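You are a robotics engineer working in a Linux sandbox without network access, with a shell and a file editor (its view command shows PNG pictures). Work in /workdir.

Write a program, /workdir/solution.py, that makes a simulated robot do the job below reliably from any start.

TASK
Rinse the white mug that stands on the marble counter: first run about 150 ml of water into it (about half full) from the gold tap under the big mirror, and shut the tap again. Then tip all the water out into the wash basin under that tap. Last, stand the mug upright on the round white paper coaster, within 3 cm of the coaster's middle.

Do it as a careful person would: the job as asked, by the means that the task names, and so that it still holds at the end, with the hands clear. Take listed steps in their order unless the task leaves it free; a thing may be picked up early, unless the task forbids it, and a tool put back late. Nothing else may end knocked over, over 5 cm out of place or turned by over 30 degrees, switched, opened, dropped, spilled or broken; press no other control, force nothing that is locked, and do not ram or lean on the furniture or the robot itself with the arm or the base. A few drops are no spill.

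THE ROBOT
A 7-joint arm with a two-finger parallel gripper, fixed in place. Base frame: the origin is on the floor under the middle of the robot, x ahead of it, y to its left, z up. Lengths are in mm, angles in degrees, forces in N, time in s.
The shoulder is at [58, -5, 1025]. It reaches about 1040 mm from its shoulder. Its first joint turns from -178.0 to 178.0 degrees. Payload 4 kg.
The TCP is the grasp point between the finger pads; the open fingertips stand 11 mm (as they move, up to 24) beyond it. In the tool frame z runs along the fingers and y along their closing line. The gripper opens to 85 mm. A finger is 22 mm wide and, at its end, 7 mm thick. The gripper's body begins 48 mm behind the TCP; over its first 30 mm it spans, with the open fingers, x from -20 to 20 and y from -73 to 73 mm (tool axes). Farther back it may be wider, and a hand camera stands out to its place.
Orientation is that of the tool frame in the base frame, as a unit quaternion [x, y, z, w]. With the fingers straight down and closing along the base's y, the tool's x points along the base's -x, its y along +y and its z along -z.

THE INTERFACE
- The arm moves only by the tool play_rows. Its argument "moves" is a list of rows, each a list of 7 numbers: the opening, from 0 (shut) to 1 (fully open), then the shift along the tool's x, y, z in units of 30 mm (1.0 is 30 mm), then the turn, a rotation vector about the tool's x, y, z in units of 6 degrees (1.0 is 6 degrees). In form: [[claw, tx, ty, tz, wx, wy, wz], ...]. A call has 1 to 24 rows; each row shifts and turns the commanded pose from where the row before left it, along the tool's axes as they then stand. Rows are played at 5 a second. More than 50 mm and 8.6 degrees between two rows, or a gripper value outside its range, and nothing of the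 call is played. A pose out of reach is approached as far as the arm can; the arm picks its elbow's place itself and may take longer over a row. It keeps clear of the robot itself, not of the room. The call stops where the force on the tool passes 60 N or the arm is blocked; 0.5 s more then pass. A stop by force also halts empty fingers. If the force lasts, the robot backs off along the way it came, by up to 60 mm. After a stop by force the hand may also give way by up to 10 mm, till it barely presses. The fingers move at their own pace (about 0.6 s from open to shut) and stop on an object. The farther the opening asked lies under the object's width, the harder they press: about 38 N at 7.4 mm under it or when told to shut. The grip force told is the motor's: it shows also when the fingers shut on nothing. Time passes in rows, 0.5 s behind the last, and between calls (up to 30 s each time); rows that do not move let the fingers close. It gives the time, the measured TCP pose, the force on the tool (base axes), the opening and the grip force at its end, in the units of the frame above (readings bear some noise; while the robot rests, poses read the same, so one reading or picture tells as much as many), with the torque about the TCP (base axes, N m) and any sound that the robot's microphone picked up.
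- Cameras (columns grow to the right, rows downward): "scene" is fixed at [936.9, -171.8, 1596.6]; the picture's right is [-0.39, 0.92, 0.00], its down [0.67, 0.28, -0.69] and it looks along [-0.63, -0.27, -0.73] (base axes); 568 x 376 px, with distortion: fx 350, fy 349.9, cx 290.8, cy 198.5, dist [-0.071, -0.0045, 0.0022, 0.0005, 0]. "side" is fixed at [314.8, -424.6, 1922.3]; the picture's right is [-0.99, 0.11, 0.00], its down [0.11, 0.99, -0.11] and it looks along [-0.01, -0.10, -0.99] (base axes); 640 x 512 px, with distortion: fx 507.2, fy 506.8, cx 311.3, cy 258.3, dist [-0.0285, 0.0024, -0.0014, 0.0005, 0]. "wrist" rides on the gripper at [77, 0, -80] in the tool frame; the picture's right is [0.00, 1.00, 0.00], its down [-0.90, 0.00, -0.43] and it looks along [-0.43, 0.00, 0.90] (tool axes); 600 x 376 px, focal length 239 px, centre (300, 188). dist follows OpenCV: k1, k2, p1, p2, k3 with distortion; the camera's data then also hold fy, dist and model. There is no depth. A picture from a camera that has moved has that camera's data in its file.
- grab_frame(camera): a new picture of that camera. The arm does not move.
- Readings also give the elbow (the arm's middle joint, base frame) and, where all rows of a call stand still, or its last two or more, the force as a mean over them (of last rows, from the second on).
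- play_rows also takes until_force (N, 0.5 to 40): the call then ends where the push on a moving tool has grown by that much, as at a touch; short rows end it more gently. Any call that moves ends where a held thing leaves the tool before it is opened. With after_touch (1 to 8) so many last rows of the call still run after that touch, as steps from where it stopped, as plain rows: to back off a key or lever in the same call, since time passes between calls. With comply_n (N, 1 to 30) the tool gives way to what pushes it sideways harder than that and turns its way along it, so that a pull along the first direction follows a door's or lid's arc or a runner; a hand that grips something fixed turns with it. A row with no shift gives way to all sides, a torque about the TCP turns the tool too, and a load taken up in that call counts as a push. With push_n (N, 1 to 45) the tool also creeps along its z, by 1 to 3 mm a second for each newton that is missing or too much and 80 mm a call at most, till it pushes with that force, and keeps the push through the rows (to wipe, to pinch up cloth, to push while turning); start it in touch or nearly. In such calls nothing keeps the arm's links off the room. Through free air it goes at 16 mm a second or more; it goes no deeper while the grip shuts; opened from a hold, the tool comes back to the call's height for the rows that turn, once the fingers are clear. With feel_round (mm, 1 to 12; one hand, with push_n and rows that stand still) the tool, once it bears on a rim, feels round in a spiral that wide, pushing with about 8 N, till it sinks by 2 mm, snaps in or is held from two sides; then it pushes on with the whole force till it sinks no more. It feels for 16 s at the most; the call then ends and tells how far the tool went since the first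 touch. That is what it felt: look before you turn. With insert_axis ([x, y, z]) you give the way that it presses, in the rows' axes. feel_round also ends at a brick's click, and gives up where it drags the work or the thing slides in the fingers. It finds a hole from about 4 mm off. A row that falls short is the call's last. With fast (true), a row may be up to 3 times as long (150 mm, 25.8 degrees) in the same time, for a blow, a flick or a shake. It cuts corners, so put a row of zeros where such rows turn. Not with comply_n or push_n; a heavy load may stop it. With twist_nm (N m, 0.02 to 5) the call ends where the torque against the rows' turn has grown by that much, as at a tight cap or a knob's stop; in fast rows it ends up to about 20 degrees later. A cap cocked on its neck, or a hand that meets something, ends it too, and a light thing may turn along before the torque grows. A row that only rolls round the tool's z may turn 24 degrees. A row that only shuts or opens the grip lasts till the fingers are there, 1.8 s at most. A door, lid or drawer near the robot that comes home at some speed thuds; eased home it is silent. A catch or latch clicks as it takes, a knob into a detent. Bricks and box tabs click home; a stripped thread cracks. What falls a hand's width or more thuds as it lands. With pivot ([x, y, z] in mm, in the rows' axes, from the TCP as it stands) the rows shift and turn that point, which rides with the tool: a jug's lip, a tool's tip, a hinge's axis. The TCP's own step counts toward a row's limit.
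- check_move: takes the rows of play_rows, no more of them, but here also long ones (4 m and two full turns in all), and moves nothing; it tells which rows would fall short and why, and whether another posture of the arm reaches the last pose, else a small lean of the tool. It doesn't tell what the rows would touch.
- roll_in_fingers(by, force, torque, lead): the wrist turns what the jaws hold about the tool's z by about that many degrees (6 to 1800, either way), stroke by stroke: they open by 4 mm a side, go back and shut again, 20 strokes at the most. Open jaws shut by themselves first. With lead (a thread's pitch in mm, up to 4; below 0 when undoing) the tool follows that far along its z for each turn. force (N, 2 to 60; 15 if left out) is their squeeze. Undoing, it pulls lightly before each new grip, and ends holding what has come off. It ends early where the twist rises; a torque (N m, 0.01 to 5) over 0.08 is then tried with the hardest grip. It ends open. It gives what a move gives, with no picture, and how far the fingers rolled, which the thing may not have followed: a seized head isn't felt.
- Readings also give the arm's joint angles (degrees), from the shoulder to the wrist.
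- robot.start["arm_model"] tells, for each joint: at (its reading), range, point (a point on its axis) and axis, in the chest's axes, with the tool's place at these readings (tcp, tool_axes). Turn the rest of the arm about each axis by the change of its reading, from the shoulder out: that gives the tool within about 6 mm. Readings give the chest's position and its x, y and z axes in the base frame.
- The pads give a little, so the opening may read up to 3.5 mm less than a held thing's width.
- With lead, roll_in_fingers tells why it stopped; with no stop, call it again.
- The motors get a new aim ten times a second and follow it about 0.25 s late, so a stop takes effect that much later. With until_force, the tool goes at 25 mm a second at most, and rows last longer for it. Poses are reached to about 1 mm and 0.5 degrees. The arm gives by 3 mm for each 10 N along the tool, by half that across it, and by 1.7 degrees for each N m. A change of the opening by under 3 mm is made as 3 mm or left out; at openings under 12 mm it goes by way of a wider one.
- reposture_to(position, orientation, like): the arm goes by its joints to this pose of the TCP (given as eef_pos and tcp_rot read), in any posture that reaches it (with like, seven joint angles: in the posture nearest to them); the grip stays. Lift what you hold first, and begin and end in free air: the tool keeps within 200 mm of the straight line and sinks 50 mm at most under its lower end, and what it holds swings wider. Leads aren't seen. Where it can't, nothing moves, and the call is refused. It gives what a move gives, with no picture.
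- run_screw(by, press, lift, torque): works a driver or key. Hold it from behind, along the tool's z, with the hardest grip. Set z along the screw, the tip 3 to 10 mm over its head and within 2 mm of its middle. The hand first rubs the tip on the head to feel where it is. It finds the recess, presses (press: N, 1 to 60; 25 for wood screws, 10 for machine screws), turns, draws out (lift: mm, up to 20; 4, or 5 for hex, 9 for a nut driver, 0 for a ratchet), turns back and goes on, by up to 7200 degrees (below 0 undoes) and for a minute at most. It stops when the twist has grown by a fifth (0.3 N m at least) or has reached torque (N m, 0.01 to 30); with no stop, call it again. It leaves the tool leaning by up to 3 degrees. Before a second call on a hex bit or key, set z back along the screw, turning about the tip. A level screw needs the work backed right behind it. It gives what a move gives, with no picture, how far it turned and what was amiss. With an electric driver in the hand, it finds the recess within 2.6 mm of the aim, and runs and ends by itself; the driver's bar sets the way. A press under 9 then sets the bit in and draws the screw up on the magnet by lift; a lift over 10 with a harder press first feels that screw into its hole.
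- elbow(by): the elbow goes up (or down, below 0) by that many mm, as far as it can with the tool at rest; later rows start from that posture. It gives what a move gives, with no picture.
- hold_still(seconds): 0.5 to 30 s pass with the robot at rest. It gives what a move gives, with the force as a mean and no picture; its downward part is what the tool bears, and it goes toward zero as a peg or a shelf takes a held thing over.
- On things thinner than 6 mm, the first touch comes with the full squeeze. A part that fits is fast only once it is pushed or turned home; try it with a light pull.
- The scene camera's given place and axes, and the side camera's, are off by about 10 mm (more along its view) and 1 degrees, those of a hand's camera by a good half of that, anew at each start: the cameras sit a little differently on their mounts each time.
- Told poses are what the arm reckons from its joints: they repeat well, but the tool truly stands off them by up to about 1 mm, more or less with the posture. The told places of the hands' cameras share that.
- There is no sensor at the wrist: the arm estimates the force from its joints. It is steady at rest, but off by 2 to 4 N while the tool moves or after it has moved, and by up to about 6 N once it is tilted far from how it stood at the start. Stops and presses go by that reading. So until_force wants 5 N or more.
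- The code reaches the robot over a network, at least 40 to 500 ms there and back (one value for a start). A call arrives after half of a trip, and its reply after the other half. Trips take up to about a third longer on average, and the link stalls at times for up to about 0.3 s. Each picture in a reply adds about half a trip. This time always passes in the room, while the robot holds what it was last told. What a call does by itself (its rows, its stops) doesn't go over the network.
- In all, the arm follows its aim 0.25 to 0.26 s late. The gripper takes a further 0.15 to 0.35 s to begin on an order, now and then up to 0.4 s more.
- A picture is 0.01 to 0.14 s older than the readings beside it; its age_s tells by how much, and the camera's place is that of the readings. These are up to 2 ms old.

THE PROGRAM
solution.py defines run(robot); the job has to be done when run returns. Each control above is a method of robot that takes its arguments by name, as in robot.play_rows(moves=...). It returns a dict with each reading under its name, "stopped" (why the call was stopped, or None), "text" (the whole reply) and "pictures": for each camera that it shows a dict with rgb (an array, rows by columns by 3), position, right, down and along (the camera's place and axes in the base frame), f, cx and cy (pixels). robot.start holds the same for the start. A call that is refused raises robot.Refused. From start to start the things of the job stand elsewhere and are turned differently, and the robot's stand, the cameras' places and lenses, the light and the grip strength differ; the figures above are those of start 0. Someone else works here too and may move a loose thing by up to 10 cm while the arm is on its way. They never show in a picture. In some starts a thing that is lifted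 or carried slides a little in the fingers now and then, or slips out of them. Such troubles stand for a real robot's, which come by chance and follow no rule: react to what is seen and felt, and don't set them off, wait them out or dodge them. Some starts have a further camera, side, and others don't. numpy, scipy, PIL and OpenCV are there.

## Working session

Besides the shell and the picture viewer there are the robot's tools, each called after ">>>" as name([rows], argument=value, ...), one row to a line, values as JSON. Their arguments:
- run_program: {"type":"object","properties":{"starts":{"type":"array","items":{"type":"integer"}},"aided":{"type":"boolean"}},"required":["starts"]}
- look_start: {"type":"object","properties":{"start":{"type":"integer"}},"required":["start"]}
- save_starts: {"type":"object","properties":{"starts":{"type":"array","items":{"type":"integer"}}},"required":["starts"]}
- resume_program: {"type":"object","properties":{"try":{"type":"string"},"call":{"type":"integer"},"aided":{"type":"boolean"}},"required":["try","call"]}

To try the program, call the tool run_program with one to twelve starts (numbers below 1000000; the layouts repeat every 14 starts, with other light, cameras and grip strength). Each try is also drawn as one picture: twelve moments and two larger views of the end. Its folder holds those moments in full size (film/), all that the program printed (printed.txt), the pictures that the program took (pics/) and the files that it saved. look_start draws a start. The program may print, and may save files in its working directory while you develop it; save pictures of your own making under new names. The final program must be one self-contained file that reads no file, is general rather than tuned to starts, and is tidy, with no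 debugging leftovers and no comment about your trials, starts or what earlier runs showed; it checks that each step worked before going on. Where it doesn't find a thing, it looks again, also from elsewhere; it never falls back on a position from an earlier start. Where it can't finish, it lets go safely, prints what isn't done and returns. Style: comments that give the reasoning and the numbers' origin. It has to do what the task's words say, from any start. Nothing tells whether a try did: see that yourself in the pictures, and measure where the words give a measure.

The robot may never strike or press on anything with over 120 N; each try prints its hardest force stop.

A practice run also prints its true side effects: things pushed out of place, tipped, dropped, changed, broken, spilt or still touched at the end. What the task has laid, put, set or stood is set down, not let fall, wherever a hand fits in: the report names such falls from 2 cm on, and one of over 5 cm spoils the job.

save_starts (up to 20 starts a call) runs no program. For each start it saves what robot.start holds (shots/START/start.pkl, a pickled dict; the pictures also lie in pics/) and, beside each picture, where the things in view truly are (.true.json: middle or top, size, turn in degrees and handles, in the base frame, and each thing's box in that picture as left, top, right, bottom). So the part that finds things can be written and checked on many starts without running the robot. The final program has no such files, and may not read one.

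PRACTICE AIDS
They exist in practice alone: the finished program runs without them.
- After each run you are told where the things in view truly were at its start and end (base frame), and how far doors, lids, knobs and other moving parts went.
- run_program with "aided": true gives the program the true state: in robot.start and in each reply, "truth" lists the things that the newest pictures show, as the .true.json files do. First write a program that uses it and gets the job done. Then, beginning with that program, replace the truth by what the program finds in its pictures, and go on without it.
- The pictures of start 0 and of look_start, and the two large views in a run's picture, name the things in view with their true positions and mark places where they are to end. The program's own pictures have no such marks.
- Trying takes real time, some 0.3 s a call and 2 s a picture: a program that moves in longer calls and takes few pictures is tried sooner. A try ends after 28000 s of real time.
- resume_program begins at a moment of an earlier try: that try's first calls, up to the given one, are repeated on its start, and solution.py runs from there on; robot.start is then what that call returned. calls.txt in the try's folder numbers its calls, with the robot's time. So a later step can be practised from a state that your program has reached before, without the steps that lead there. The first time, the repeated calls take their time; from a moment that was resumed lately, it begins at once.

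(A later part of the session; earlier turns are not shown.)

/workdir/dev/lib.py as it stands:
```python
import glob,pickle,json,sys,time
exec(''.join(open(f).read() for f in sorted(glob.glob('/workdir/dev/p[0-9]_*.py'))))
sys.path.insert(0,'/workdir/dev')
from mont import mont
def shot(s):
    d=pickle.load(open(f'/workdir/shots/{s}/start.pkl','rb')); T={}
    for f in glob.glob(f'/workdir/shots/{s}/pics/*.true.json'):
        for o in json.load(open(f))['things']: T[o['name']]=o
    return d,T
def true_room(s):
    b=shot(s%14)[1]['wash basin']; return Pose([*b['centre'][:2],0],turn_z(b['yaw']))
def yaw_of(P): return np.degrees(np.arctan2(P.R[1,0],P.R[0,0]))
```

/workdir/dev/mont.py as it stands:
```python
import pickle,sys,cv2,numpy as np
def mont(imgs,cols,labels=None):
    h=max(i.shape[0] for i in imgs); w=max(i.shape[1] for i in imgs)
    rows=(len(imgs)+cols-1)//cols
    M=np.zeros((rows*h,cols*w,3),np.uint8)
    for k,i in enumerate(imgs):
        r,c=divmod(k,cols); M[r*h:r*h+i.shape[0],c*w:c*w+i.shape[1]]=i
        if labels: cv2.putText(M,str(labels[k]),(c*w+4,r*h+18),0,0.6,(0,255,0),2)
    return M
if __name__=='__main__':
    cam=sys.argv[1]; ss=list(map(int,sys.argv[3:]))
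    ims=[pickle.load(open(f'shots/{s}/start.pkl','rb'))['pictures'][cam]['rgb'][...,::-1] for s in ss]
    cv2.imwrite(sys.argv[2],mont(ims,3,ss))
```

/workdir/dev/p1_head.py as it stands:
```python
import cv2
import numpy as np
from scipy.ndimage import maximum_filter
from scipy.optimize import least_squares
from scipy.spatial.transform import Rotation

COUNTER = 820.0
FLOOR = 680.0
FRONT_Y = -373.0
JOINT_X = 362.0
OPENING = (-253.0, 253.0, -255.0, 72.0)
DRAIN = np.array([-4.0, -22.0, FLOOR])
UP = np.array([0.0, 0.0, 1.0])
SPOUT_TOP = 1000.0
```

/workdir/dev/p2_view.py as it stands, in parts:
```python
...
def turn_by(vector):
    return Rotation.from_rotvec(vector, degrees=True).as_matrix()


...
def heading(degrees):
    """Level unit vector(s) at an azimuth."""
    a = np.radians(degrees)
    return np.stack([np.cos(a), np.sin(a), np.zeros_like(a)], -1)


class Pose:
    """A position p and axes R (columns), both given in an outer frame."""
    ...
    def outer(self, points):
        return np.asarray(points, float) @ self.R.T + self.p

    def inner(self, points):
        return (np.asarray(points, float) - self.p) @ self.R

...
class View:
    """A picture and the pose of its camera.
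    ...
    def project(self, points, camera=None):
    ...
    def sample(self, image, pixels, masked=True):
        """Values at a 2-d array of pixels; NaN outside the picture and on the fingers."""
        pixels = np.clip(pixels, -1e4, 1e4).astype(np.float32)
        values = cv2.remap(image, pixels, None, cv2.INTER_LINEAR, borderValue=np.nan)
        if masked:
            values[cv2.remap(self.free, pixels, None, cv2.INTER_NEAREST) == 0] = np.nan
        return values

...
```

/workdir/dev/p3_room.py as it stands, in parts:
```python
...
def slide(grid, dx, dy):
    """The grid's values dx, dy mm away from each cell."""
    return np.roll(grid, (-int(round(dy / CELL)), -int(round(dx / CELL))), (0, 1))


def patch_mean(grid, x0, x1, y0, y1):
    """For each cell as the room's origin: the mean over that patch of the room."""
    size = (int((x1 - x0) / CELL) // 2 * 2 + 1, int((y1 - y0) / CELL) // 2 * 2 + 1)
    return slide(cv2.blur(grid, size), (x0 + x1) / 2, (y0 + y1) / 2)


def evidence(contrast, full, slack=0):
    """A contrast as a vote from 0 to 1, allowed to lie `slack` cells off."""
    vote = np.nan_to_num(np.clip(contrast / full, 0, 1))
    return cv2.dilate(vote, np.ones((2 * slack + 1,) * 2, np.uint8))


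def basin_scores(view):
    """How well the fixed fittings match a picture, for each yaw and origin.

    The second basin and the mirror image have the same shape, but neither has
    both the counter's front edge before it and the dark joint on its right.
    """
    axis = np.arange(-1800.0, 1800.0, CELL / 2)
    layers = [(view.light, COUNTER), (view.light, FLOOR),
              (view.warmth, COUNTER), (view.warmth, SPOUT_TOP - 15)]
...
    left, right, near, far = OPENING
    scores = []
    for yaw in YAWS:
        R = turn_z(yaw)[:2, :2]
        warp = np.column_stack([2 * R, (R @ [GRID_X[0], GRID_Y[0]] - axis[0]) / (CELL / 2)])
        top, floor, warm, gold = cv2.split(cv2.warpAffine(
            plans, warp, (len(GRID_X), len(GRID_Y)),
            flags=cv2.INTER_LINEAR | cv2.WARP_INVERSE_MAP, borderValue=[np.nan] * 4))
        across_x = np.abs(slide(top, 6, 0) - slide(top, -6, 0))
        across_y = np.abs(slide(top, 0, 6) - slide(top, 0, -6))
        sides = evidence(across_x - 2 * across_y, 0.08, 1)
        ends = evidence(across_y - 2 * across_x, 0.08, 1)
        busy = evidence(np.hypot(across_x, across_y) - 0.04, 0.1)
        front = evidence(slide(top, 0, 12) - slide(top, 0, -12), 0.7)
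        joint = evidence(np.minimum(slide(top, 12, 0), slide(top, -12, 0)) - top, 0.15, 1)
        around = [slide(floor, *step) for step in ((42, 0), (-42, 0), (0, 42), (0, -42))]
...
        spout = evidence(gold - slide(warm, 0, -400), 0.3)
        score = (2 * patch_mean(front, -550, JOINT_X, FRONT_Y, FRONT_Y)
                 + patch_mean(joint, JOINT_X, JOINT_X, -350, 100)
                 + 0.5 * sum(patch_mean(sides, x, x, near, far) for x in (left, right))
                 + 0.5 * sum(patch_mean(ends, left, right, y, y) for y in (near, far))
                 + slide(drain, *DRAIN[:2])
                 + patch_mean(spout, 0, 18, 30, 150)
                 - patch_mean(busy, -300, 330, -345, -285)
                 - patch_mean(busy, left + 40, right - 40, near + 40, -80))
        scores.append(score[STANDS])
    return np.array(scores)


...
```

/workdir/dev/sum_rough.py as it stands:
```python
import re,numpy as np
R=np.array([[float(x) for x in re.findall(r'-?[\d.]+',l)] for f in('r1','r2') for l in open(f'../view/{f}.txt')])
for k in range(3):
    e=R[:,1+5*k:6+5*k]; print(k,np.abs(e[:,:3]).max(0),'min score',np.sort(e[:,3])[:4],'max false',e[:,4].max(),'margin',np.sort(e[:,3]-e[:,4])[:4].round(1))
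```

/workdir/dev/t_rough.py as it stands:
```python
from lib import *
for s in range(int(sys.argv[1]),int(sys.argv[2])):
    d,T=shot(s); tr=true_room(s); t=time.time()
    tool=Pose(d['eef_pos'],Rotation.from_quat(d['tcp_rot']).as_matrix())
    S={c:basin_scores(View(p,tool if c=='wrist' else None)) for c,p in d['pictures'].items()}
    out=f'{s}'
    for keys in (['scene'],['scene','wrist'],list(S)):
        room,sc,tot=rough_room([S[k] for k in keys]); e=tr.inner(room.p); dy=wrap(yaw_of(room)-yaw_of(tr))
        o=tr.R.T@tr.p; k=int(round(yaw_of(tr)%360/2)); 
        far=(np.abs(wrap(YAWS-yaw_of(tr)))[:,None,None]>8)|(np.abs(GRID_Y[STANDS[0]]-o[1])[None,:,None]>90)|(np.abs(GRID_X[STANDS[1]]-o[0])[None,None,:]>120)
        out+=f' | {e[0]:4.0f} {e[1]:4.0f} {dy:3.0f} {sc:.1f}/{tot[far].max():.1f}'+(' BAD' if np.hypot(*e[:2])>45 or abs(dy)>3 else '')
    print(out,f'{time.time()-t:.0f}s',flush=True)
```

View /workdir/view/a.png

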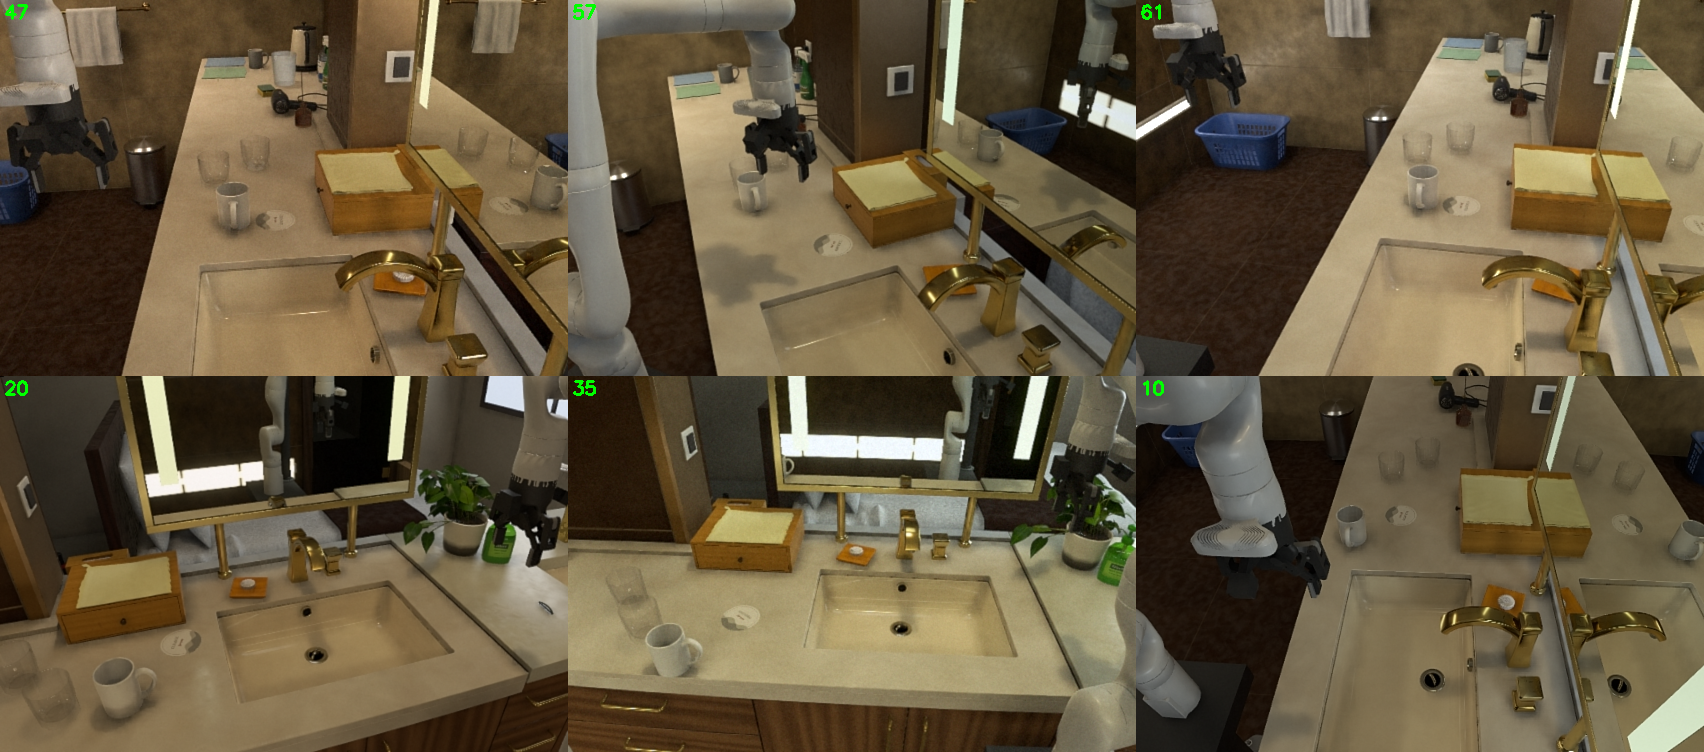

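```bash
cd /workdir/dev; python3 - <<'E'
s=open('p3_room.py').read()
s=s.replace('''    """A contrast as a vote from 0 to 1, allowed to lie `slack` cells off."""
    vote = np.nan_to_num(np.clip(contrast / full, 0, 1))
''','''    """A contrast as a vote from 0 to 1, allowed to lie `slack` cells off.
    What is out of sight gets a weak vote: it is neither found nor missing."""
    vote = np.nan_to_num(np.clip(contrast / full, 0, 1), nan=0.25)
''')
s=s.replace("spout = evidence(gold - slide(warm, 0, -400), 0.3)","""spout = evidence(gold - np.maximum(slide(gold, 72, 0), slide(gold, -72, 0)), 0.25, 1)
        knob = evidence(brass - np.maximum(slide(brass, 54, 0), slide(brass, 0, -90)), 0.25, 1)
        box = evidence(brass - slide(brass, 0, -260), 0.4)""")
s=s.replace("(view.warmth, COUNTER), (view","(view.warmth, KNOB[2]), (view").replace("top, floor, warm, gold","top, floor, brass, gold")
s=s.replace("+ patch_mean(spout, 0, 18, 30, 150)","+ patch_mean(spout, 10, 10, 20, 150)\n                 + 0.5 * slide(knob, *KNOB[:2])\n                 + patch_mean(box, -620, -360, 70, 200) - patch_mean(box, -280, 330, -60, 40)")
open('p3_room.py','w').write(s)
open('p1_head.py','a').write("KNOB = np.array([111.0, 174.0, 881.0])\n")
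E
(python3 t_rough.py 0 40 > ../view/r1.txt &  python3 t_rough.py 40 80 > ../view/r2.txt; wait);  grep -h BAD ../view/r?.txt | head -8; python3 sum_rough.py
```

```text
3 |   55    8   0 5.9/4.9 BAD |   13   14   0 9.9/7.3 |   13   14   0 17.2/11.4 9s
35 |  -19   51   2 6.5/6.0 BAD |  -12    9   2 9.9/8.2 |  -12    9   2 16.7/12.3 9s
53 |    3   17   6 5.8/5.2 BAD |    9    5   4 9.7/8.4 BAD |    1    5   2 16.0/12.3 10s
55 |  -28    8   4 6.2/5.1 BAD |   -1   12   0 11.2/8.1 |   -1    6   0 18.5/12.1 9s
57 | -501   15  -1 4.4/4.4 BAD |    3    0  -1 7.7/7.4 |   -5    9   1 14.3/10.7 10s
64 |  -55   20  -0 6.6/4.4 BAD |  -25   20  -0 10.4/7.7 |  -19   20  -0 15.9/11.8 8s
69 |  -37   30   0 7.0/4.4 BAD |  -31   12   0 10.2/6.9 |  -19   12   0 16.3/11.2 10s
0 [501.  51.   6.] min score [4.4 4.5 4.7 5. ] max false 6.0 margin [0.  0.1 0.1 0.3]
1 [33. 23.  4.] min score [7.2 7.7 8.2 8.3] max false 8.6 margin [0.3 0.6 1.  1.2]
2 [23. 20.  2.] min score [14.3 14.4 14.8 14.9] max false 13.1 margin [2.8 3.  3.3 3.6]
```

```bash
cd /workdir/dev; cat >> p2_view.py <<'E'

    def edges(self, pixels, normals, reach, kind='step', masked=True):
        """Search along each normal for an edge: its offset in pixels and its contrast.

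        A 'step' gets lighter along the normal, a 'line' is thin and dark, and
        at 'either' or 'warmth' the brightness or the colour changes either way.
        """
        steps = np.arange(-reach - 3.0, reach + 3.1, 0.5)
        where = pixels[:, None] + steps[None, :, None] * normals[:, None]
        if kind == 'warmth':
            profile = self.sample(self.warmth, where, masked)
        else:  # on a linear scale: logarithms would pull an edge to its dark side
            profile = np.exp(self.sample(self.light, where, masked))
            profile /= profile.mean(1, keepdims=True)
        if kind == 'line':
            response = np.minimum(profile[:, :-8], profile[:, 8:]) - profile[:, 4:-4]
        else:
            response = profile[:, 6:-2] - profile[:, 2:-6]
        response = np.nan_to_num(response if kind in ('step', 'line') else np.abs(response))
        rows = np.arange(len(pixels))
        k = np.argmax(response[:, 1:-1], 1) + 1
        before, peak, after = (response[rows, k + i] for i in (-1, 0, 1))
        bend = before - 2 * peak + after
        offset = steps[k + 4] + 0.25 * (before - after) / np.minimum(bend, -1e-6)
        return offset, np.where((peak >= before) & (peak >= after), peak, 0.0)


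def line(a, b, count):
    return np.linspace(np.array(a, float), np.array(b, float), count)


def ring(centre, radius, count=48):
    """A level circle; it runs clockwise, so its outside is on the left."""
    return centre + radius * heading(np.linspace(360, 0, count, endpoint=False))


def left_normals(pixels):
    """Unit normals of a curve in a picture, toward its left side."""
    along = np.gradient(pixels, axis=0)
    along /= np.linalg.norm(along, axis=1, keepdims=True) + 1e-9
    return np.column_stack([along[:, 1], -along[:, 0]])
E
cat > t_bundle.py <<'E'
from lib import *
runs=[(f'008_start{s}',s) for s in (1,3,5,7,9,16,22,25)]
data=[]
for r,s in runs:
    L=pickle.load(open(f'../runs/{r}/log.pkl','rb'))
    data.append((true_room(s),[View(l['pic'],Pose(l['p'],l['R'])) for l in L]))
G=dict(front=-373,joint=362,l=-253,r=253,n=-255,f=72,sl=-253,sr=253,sn=-255,sf=72,sz=800,dx=-4,dy=-22,dz=680,dr=18,fy=42.6,fz=8,fo=49,kz=886,kh=25,back=280)
names=list(G)
def curves(g,cam):
    z=820; C=[('front',line((-700,g['front'],z),(340,g['front'],z),60),'step'),('joint',line((g['joint'],-350,z),(g['joint'],80,z),25),'line'),
      ('drain',ring(np.array([g['dx'],g['dy'],g['dz']]),g['dr'],24),'step')]
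    if cam[0]>-150: C+=[('l',line((g['l'],-240,z),(g['l'],60,z),25),'step'),('sl',line((g['sl'],-240,g['sz']),(g['sl'],60,g['sz']),25),'line')]
    if cam[0]<150: C+=[('r',line((g['r'],60,z),(g['r'],-240,z),25),'step'),('sr',line((g['sr'],-240,g['sz']),(g['sr'],60,g['sz']),25),'line')]
    if cam[1]<-30: C+=[('f',line((-240,g['f'],z),(240,g['f'],z),30),'step'),('sf',line((-240,g['sf'],g['sz']),(240,g['sf'],g['sz']),30),'line')]
    if cam[1]>-150: C+=[('n',line((240,g['n'],z),(-240,g['n'],z),30),'step'),('sn',line((-240,g['sn'],g['sz']),(240,g['sn'],g['sz']),30),'line')]
    if cam[1]>0 and cam[0]>50:
        h=g['kh']; c=[(-h,-h),(-h,h),(h,h),(h,-h)]
        for i in range(4):
            a,b=np.array(c[i]),np.array(c[(i+1)%4]); C.append(('knob',line((*(a*.85+b*.15+[111,174]),g['kz']),(*(a*.15+b*.85+[111,174]),g['kz']),8),'either'))
    return C
def fingers(g):
    y=g['fy']; return [('pad',line((-11,-y,-2),(-11,-y,-18),10),'step'),('pad',line((-11,y,-18),(-11,y,-2),10),'step'),
      ('tip',line((11,-g['fo']+1,g['fz']),(11,-y-1,g['fz']),5),'step'),('tip',line((11,y+1,g['fz']),(11,g['fo']-1,g['fz']),5),'step')]
def allpix(x,i):
    g=dict(zip(names,x[:len(names)])); m=x[len(names)+6*i:][:6]; M=Pose(m[:3],turn_by(m[3:])); room,views=data[i]; out=[]
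    for k,v in enumerate(views):
        cam=v.camera@M
        for n,P,kind in curves(g,room.inner(v.camera.p)): out.append((v,n,v.project(room.outer(P),cam),kind,True))
        if k<2:
            for n,P,kind in fingers(g): out.append((v,n,v.project(v.tool.outer(P),cam),kind,False))
    return out
x=np.r_[list(G.values()),np.zeros(6*len(data))].astype(float); x0=x.copy()
for it,reach in enumerate((16,10,5,3,2.5,2.5)):
    obs=[]
    for i in range(len(data)):
        o=[]
        for v,n,px,kind,mk in allpix(x,i):
            N=left_normals(px); off,c=v.edges(px,N,reach,kind,mk); w=(c>0.04)*1.0
            if it<2 and n not in('front','joint','pad','tip','drain'): w*=0
            o.append((n,px+off[:,None]*N,N,w))
        obs.append(o)
    def res1(x,i): return np.concatenate([((a[2]-o[1])*o[2]).sum(1)*o[3] for a,o in zip(allpix(x,i),obs[i])])
    def res(x): return np.concatenate([res1(x,i) for i in range(len(data))]+[(x-x0)[:len(names)]/(5 if it>1 else .3),(x[len(names):].reshape(-1,6)/[6,6,6,.7,.7,.7]).ravel()])
    x=least_squares(res,x,loss='cauchy',f_scale=max(.5,reach/5),max_nfev=8,x_scale='jac').x
print(dict(zip(names,x.round(1).tolist()))); print(x[len(names):].reshape(-1,6).round(2))
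st={}
for i in range(len(data)):
    for a,o in zip(allpix(x,i),obs[i]): st.setdefault(o[0],[]).extend((((a[2]-o[1])*o[2]).sum(1))[o[3]>0])
print({k:(len(v),round(float(np.median(np.abs(v))),2)) for k,v in st.items()})
pickle.dump({r[0]:x[len(names)+6*i:][:6] for i,r in enumerate(runs)},open('mounts.pkl','wb'))
ims={}
for a,o in zip(allpix(x,1),obs[1]):
    im=ims.setdefault(id(a[0]),cv2.cvtColor(np.clip(np.exp(a[0].light)*1.3,0,255).astype(np.uint8),cv2.COLOR_GRAY2BGR))
    for p,w in zip(a[2],o[3]):
        if np.abs(p).max()<1000: cv2.circle(im,tuple(np.round(p).astype(int)),1,(0,255,0) if w else (0,0,255),-1)
ims=list(ims.values()); cv2.imwrite('../view/a.png',mont([ims[i] for i in(0,1,2,4,6,7)],3))
E
time python3 t_bundle.py
```

```text
{'front': -368.3, 'joint': 372.0, 'l': -256.4, 'r': 256.6, 'n': -252.7, 'f': 77.0, 'sl': -256.8, 'sr': 256.9, 'sn': -257.0, 'sf': 77.1, 'sz': 800.7, 'dx': -4.5, 'dy': -20.0, 'dz': 678.1, 'dr': 20.9, 'fy': 43.3, 'fz': 8.4, 'fo': 49.0, 'kz': 893.3, 'kh': 24.0, 'back': 280.0}
[[ 1.27  4.22 -6.58  0.13  0.05 -0.25]
 [ 3.26 -5.79 -7.6  -0.73  0.41  0.28]
 [ 2.06  4.1   2.26  0.55  0.76 -0.32]
 [ 2.88 -1.   -6.64 -0.48 -0.47 -0.33]
 [ 2.6   2.36 -4.1   0.11 -0.07  0.25]
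 [ 1.74  1.79  0.52 -0.39  0.03 -0.5 ]
 [ 2.3  -8.26 10.99  0.27 -0.28 -0.09]
 [ 2.75 -3.47 -9.88  0.13 -0.04  0.77]]
{'front': (451, 0.21), 'joint': (220, 0.17), 'drain': (597, 0.35), 'l': (891, 0.23), 'sl': (886, 0.19), 'r': (245, 0.21), 'sr': (187, 0.27), 'f': (958, 0.39), 'sf': (893, 0.22), 'pad': (313, 0.35), 'tip': (151, 0.29), 'n': (229, 0.33), 'sn': (259, 0.18), 'knob': (495, 0.48)}
real	1m28.173s
user	1m34.547s
sys	0m1.138s
```

View /workdir/view/a.png

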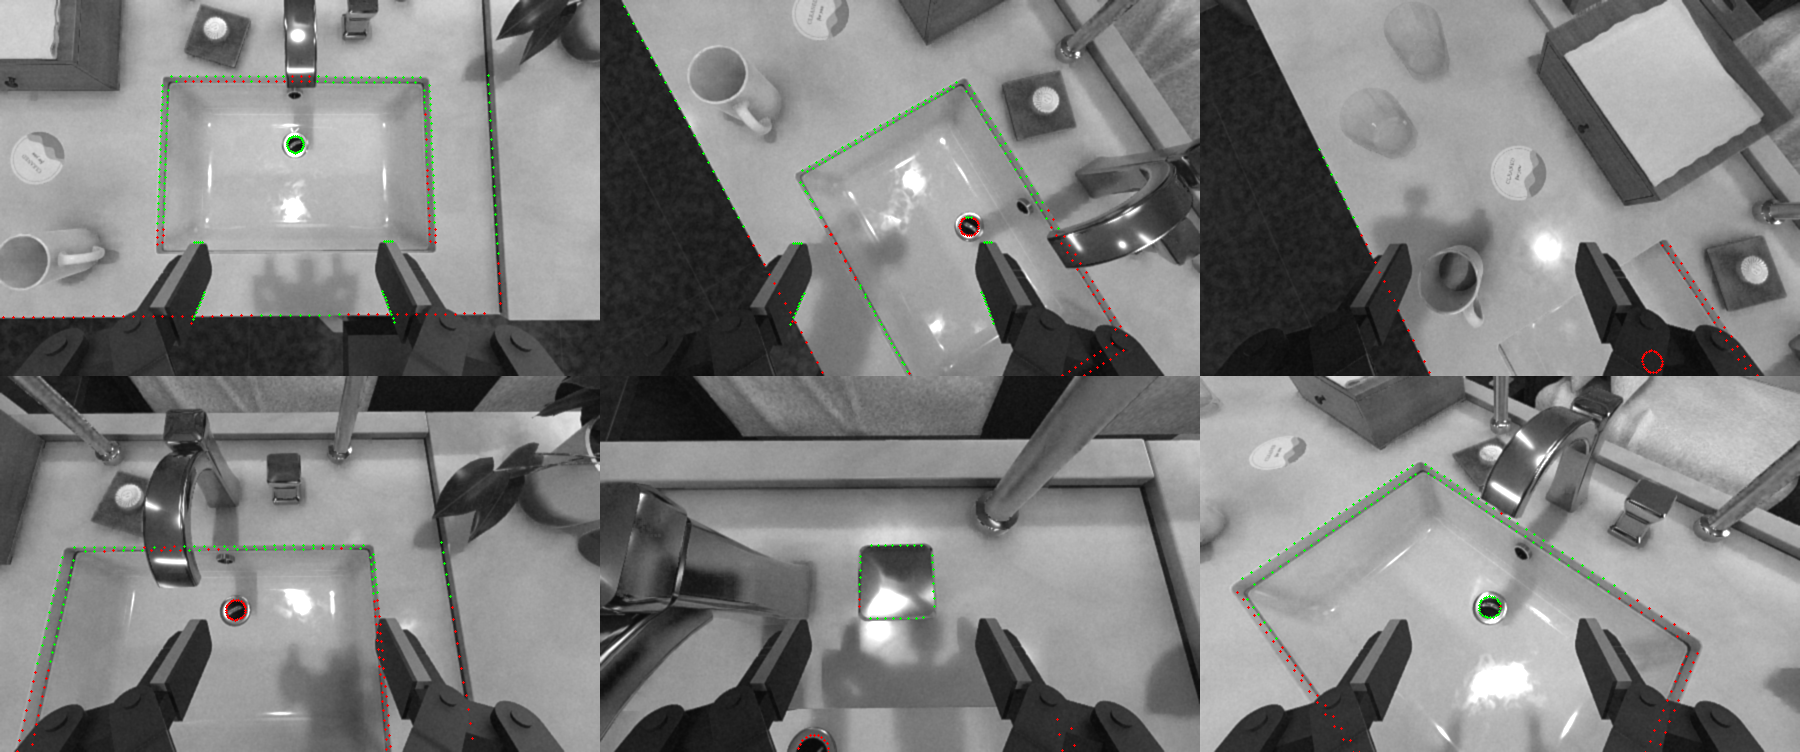

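```bash
cd /workdir && ls dev runs && cat dev/p1_head.py dev/p2_view.py dev/p3_room.py
```

```text
dev:
base.py
e1.py
e2.py
e3.py
e4.py
e5.py
geo.py
lib.py
mont.py
mounts.pkl
p1_head.py
p2_view.py
p3_room.py
show.py
sum_rough.py
t_bundle.py
t_rough.py

runs:
002_start1
003_start12
004_start12
005_start12
006_start12
007_start0
007_start12
007_start8
008_start1
008_start16
008_start22
008_start25
008_start3
008_start5
008_start7
008_start9
import cv2
import numpy as np
from scipy.ndimage import maximum_filter
from scipy.optimize import least_squares
from scipy.spatial.transform import Rotation

COUNTER = 820.0
FLOOR = 680.0
FRONT_Y = -373.0
JOINT_X = 362.0
OPENING = (-253.0, 253.0, -255.0, 72.0)
DRAIN = np.array([-4.0, -22.0, FLOOR])
UP = np.array([0.0, 0.0, 1.0])
SPOUT_TOP = 1000.0
KNOB = np.array([111.0, 174.0, 881.0])


# ---------------------------------------------------------------- geometry

def turn_z(degrees):
    return Rotation.from_euler('z', degrees, degrees=True).as_matrix()


def turn_by(vector):
    return Rotation.from_rotvec(vector, degrees=True).as_matrix()


def wrap(degrees):
    return (degrees + 180.0) % 360.0 - 180.0


def heading(degrees):
    """Level unit vector(s) at an azimuth."""
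    a = np.radians(degrees)
    return np.stack([np.cos(a), np.sin(a), np.zeros_like(a)], -1)


class Pose:
    """A position p and axes R (columns), both given in an outer frame."""

    def __init__(self, p, R):
        self.p, self.R = np.array(p, float), np.array(R, float)

    def outer(self, points):
        return np.asarray(points, float) @ self.R.T + self.p

    def inner(self, points):
        return (np.asarray(points, float) - self.p) @ self.R

    def __matmul__(self, other):
        return Pose(self.outer(other.p), self.R @ other.R)

    def inverse(self):
        return Pose(-self.R.T @ self.p, self.R.T)

    def shifted(self, by):
        return Pose(self.p + by, self.R)


def hand_pose(p, azimuth, dip, roll=0.0):
    """Fingers along an azimuth and dipped under the level; unrolled, they
    close level and the camera is on top."""
    ahead, d = heading(azimuth), np.radians(dip)
    z = ahead * np.cos(d) - UP * np.sin(d)
    x = ahead * np.sin(d) + UP * np.cos(d)
    return Pose(p, np.column_stack([x, np.cross(z, x), z]) @ turn_z(roll))


# ---------------------------------------------------------------- pictures

class View:
    """A picture and the pose of its camera.

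    It is kept as logarithms, so that differences do not depend on the light:
    `light` is the brightness and `warmth` is red over blue. Marble is warm,
    gold is warmer, and the mug and the coaster are much less so.
    """

    def __init__(self, picture, tool=None):
        rgb = cv2.GaussianBlur(picture['rgb'].astype(np.float32), (0, 0), 0.7)
        log = np.log(rgb + 8.0)
        self.light = log.mean(2)
        self.warmth = cv2.GaussianBlur(log[..., 0] - log[..., 2], (0, 0), 0.8)
        axes = [picture[key] for key in ('right', 'down', 'along')]
        self.camera = Pose(picture['position'], np.column_stack(axes))
        self.focal = np.array([picture['f'], picture.get('fy', picture['f'])])
        self.centre = np.array([picture['cx'], picture['cy']])
        self.dist = picture.get('dist')
        self.tool = tool
        # The fingers fill two wedges in the lower part of a wrist picture.
        self.free = np.ones(self.light.shape, np.uint8)
        if tool is not None:
            v, u = np.indices(self.free.shape)
            aside = np.abs(u - self.centre[0])
            self.free[(v > 222) & (aside > 45) & (aside < 135 + 1.7 * (v - 222))] = 0

    def project(self, points, camera=None):
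        local = (camera or self.camera).inner(points)
        xy = local[..., :2] / np.maximum(local[..., 2:], 1.0)
        if self.dist is not None:
            k1, k2, p1, p2, k3 = self.dist
            x, y = xy[..., 0], xy[..., 1]
            r = np.minimum(x * x + y * y, 2.0)  # the model folds back far outside the picture
            gain = 1 + r * (k1 + r * (k2 + r * k3))
            xy = np.stack([x * gain + 2 * p1 * x * y + p2 * (r + 2 * x * x),
                           y * gain + 2 * p2 * x * y + p1 * (r + 2 * y * y)], -1)
        return np.where(local[..., 2:] > 1.0, self.centre + self.focal * xy, -1e4)

    def sample(self, image, pixels, masked=True):
        """Values at a 2-d array of pixels; NaN outside the picture and on the fingers."""
        pixels = np.clip(pixels, -1e4, 1e4).astype(np.float32)
        values = cv2.remap(image, pixels, None, cv2.INTER_LINEAR, borderValue=np.nan)
        if masked:
            values[cv2.remap(self.free, pixels, None, cv2.INTER_NEAREST) == 0] = np.nan
        return values

    def plan(self, image, z, xs, ys):
        """The picture as seen from straight above, true to scale at the height z."""
        x, y = np.meshgrid(xs, ys)
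        return self.sample(image, self.project(np.stack([x, y, np.full(x.shape, z)], -1)))

    def edges(self, pixels, normals, reach, kind='step', masked=True):
        """Search along each normal for an edge: its offset in pixels and its contrast.

        A 'step' gets lighter along the normal, a 'line' is thin and dark, and
        at 'either' or 'warmth' the brightness or the colour changes either way.
        """
        steps = np.arange(-reach - 3.0, reach + 3.1, 0.5)
        where = pixels[:, None] + steps[None, :, None] * normals[:, None]
        if kind == 'warmth':
            profile = self.sample(self.warmth, where, masked)
        else:  # on a linear scale: logarithms would pull an edge to its dark side
            profile = np.exp(self.sample(self.light, where, masked))
            profile /= profile.mean(1, keepdims=True)
        if kind == 'line':
            response = np.minimum(profile[:, :-8], profile[:, 8:]) - profile[:, 4:-4]
        else:
            response = profile[:, 6:-2] - profile[:, 2:-6]
        response = np.nan_to_num(response if kind in ('step', 'line') else np.abs(response))
        rows = np.arange(len(pixels))
        k = np.argmax(response[:, 1:-1], 1) + 1
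        before, peak, after = (response[rows, k + i] for i in (-1, 0, 1))
        bend = before - 2 * peak + after
        offset = steps[k + 4] + 0.25 * (before - after) / np.minimum(bend, -1e-6)
        return offset, np.where((peak >= before) & (peak >= after), peak, 0.0)


def line(a, b, count):
    return np.linspace(np.array(a, float), np.array(b, float), count)


def ring(centre, radius, count=48):
    """A level circle; it runs clockwise, so its outside is on the left."""
    return centre + radius * heading(np.linspace(360, 0, count, endpoint=False))


def left_normals(pixels):
    """Unit normals of a curve in a picture, toward its left side."""
    along = np.gradient(pixels, axis=0)
    along /= np.linalg.norm(along, axis=1, keepdims=True) + 1e-9
    return np.column_stack([along[:, 1], -along[:, 0]])


# ---------------------------------------------------------------- finding the basin

CELL = 6.0
GRID_X = np.arange(-1320.0, 1020.0, CELL)
GRID_Y = np.arange(0.0, 1080.0, CELL)
YAWS = np.arange(0.0, 360.0, 2.0)
# The robot stands before the counter with the basin in reach: these origins.
STANDS = (slice(*np.searchsorted(GRID_Y, [440, 860])), slice(*np.searchsorted(GRID_X, [-700, 600])))


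def slide(grid, dx, dy):
    """The grid's values dx, dy mm away from each cell."""
    return np.roll(grid, (-int(round(dy / CELL)), -int(round(dx / CELL))), (0, 1))


def patch_mean(grid, x0, x1, y0, y1):
    """For each cell as the room's origin: the mean over that patch of the room."""
    size = (int((x1 - x0) / CELL) // 2 * 2 + 1, int((y1 - y0) / CELL) // 2 * 2 + 1)
    return slide(cv2.blur(grid, size), (x0 + x1) / 2, (y0 + y1) / 2)


def evidence(contrast, full, slack=0):
    """A contrast as a vote from 0 to 1, allowed to lie `slack` cells off.
    What is out of sight gets a weak vote: it is neither found nor missing."""
    vote = np.nan_to_num(np.clip(contrast / full, 0, 1), nan=0.25)
    return cv2.dilate(vote, np.ones((2 * slack + 1,) * 2, np.uint8))


def basin_scores(view):
    """How well the fixed fittings match a picture, for each yaw and origin.

    The second basin and the mirror image have the same shape, but neither has
    both the counter's front edge before it and the dark joint on its right.
    """
    axis = np.arange(-1800.0, 1800.0, CELL / 2)
    layers = [(view.light, COUNTER), (view.light, FLOOR),
              (view.warmth, KNOB[2]), (view.warmth, SPOUT_TOP - 15)]
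    plans = np.dstack([cv2.GaussianBlur(view.plan(image, z, axis, axis), (3, 3), 0) for image, z in layers])
    left, right, near, far = OPENING
    scores = []
    for yaw in YAWS:
        R = turn_z(yaw)[:2, :2]
        warp = np.column_stack([2 * R, (R @ [GRID_X[0], GRID_Y[0]] - axis[0]) / (CELL / 2)])
        top, floor, brass, gold = cv2.split(cv2.warpAffine(
            plans, warp, (len(GRID_X), len(GRID_Y)),
            flags=cv2.INTER_LINEAR | cv2.WARP_INVERSE_MAP, borderValue=[np.nan] * 4))
        across_x = np.abs(slide(top, 6, 0) - slide(top, -6, 0))
        across_y = np.abs(slide(top, 0, 6) - slide(top, 0, -6))
        sides = evidence(across_x - 2 * across_y, 0.08, 1)
        ends = evidence(across_y - 2 * across_x, 0.08, 1)
        busy = evidence(np.hypot(across_x, across_y) - 0.04, 0.1)
        front = evidence(slide(top, 0, 12) - slide(top, 0, -12), 0.7)
        joint = evidence(np.minimum(slide(top, 12, 0), slide(top, -12, 0)) - top, 0.15, 1)
        around = [slide(floor, *step) for step in ((42, 0), (-42, 0), (0, 42), (0, -42))]
        drain = evidence(np.min(around, 0) - cv2.GaussianBlur(floor, (3, 3), 2), 0.6, 2)
        spout = evidence(gold - np.maximum(slide(gold, 72, 0), slide(gold, -72, 0)), 0.25, 1)
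        knob = evidence(brass - np.maximum(slide(brass, 54, 0), slide(brass, 0, -90)), 0.25, 1)
        box = evidence(brass - slide(brass, 0, -260), 0.4)
        score = (2 * patch_mean(front, -550, JOINT_X, FRONT_Y, FRONT_Y)
                 + patch_mean(joint, JOINT_X, JOINT_X, -350, 100)
                 + 0.5 * sum(patch_mean(sides, x, x, near, far) for x in (left, right))
                 + 0.5 * sum(patch_mean(ends, left, right, y, y) for y in (near, far))
                 + slide(drain, *DRAIN[:2])
                 + patch_mean(spout, 10, 10, 20, 150)
                 + 0.5 * slide(knob, *KNOB[:2])
                 + patch_mean(box, -620, -360, 70, 200) - patch_mean(box, -280, 330, -60, 40)
                 - patch_mean(busy, -300, 330, -345, -285)
                 - patch_mean(busy, left + 40, right - 40, near + 40, -80))
        scores.append(score[STANDS])
    return np.array(scores)


def rough_room(scores):
    """The best room frame from the scores of one or more pictures, and its score."""
    # Cameras disagree by up to 3 cm and 2 degrees, so each may vote for its neighbours.
    total = sum(maximum_filter(s, (3, 9, 9), mode=('wrap', 'nearest', 'nearest')) + 0.5 * s
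                for s in scores)
    k, j, i = np.unravel_index(np.argmax(total), total.shape)
    R = turn_z(YAWS[k])
    origin = R @ [GRID_X[STANDS[1]][i], GRID_Y[STANDS[0]][j], 0.0]
    return Pose(origin, R), total[k, j, i] / 1.5, total / 1.5
```

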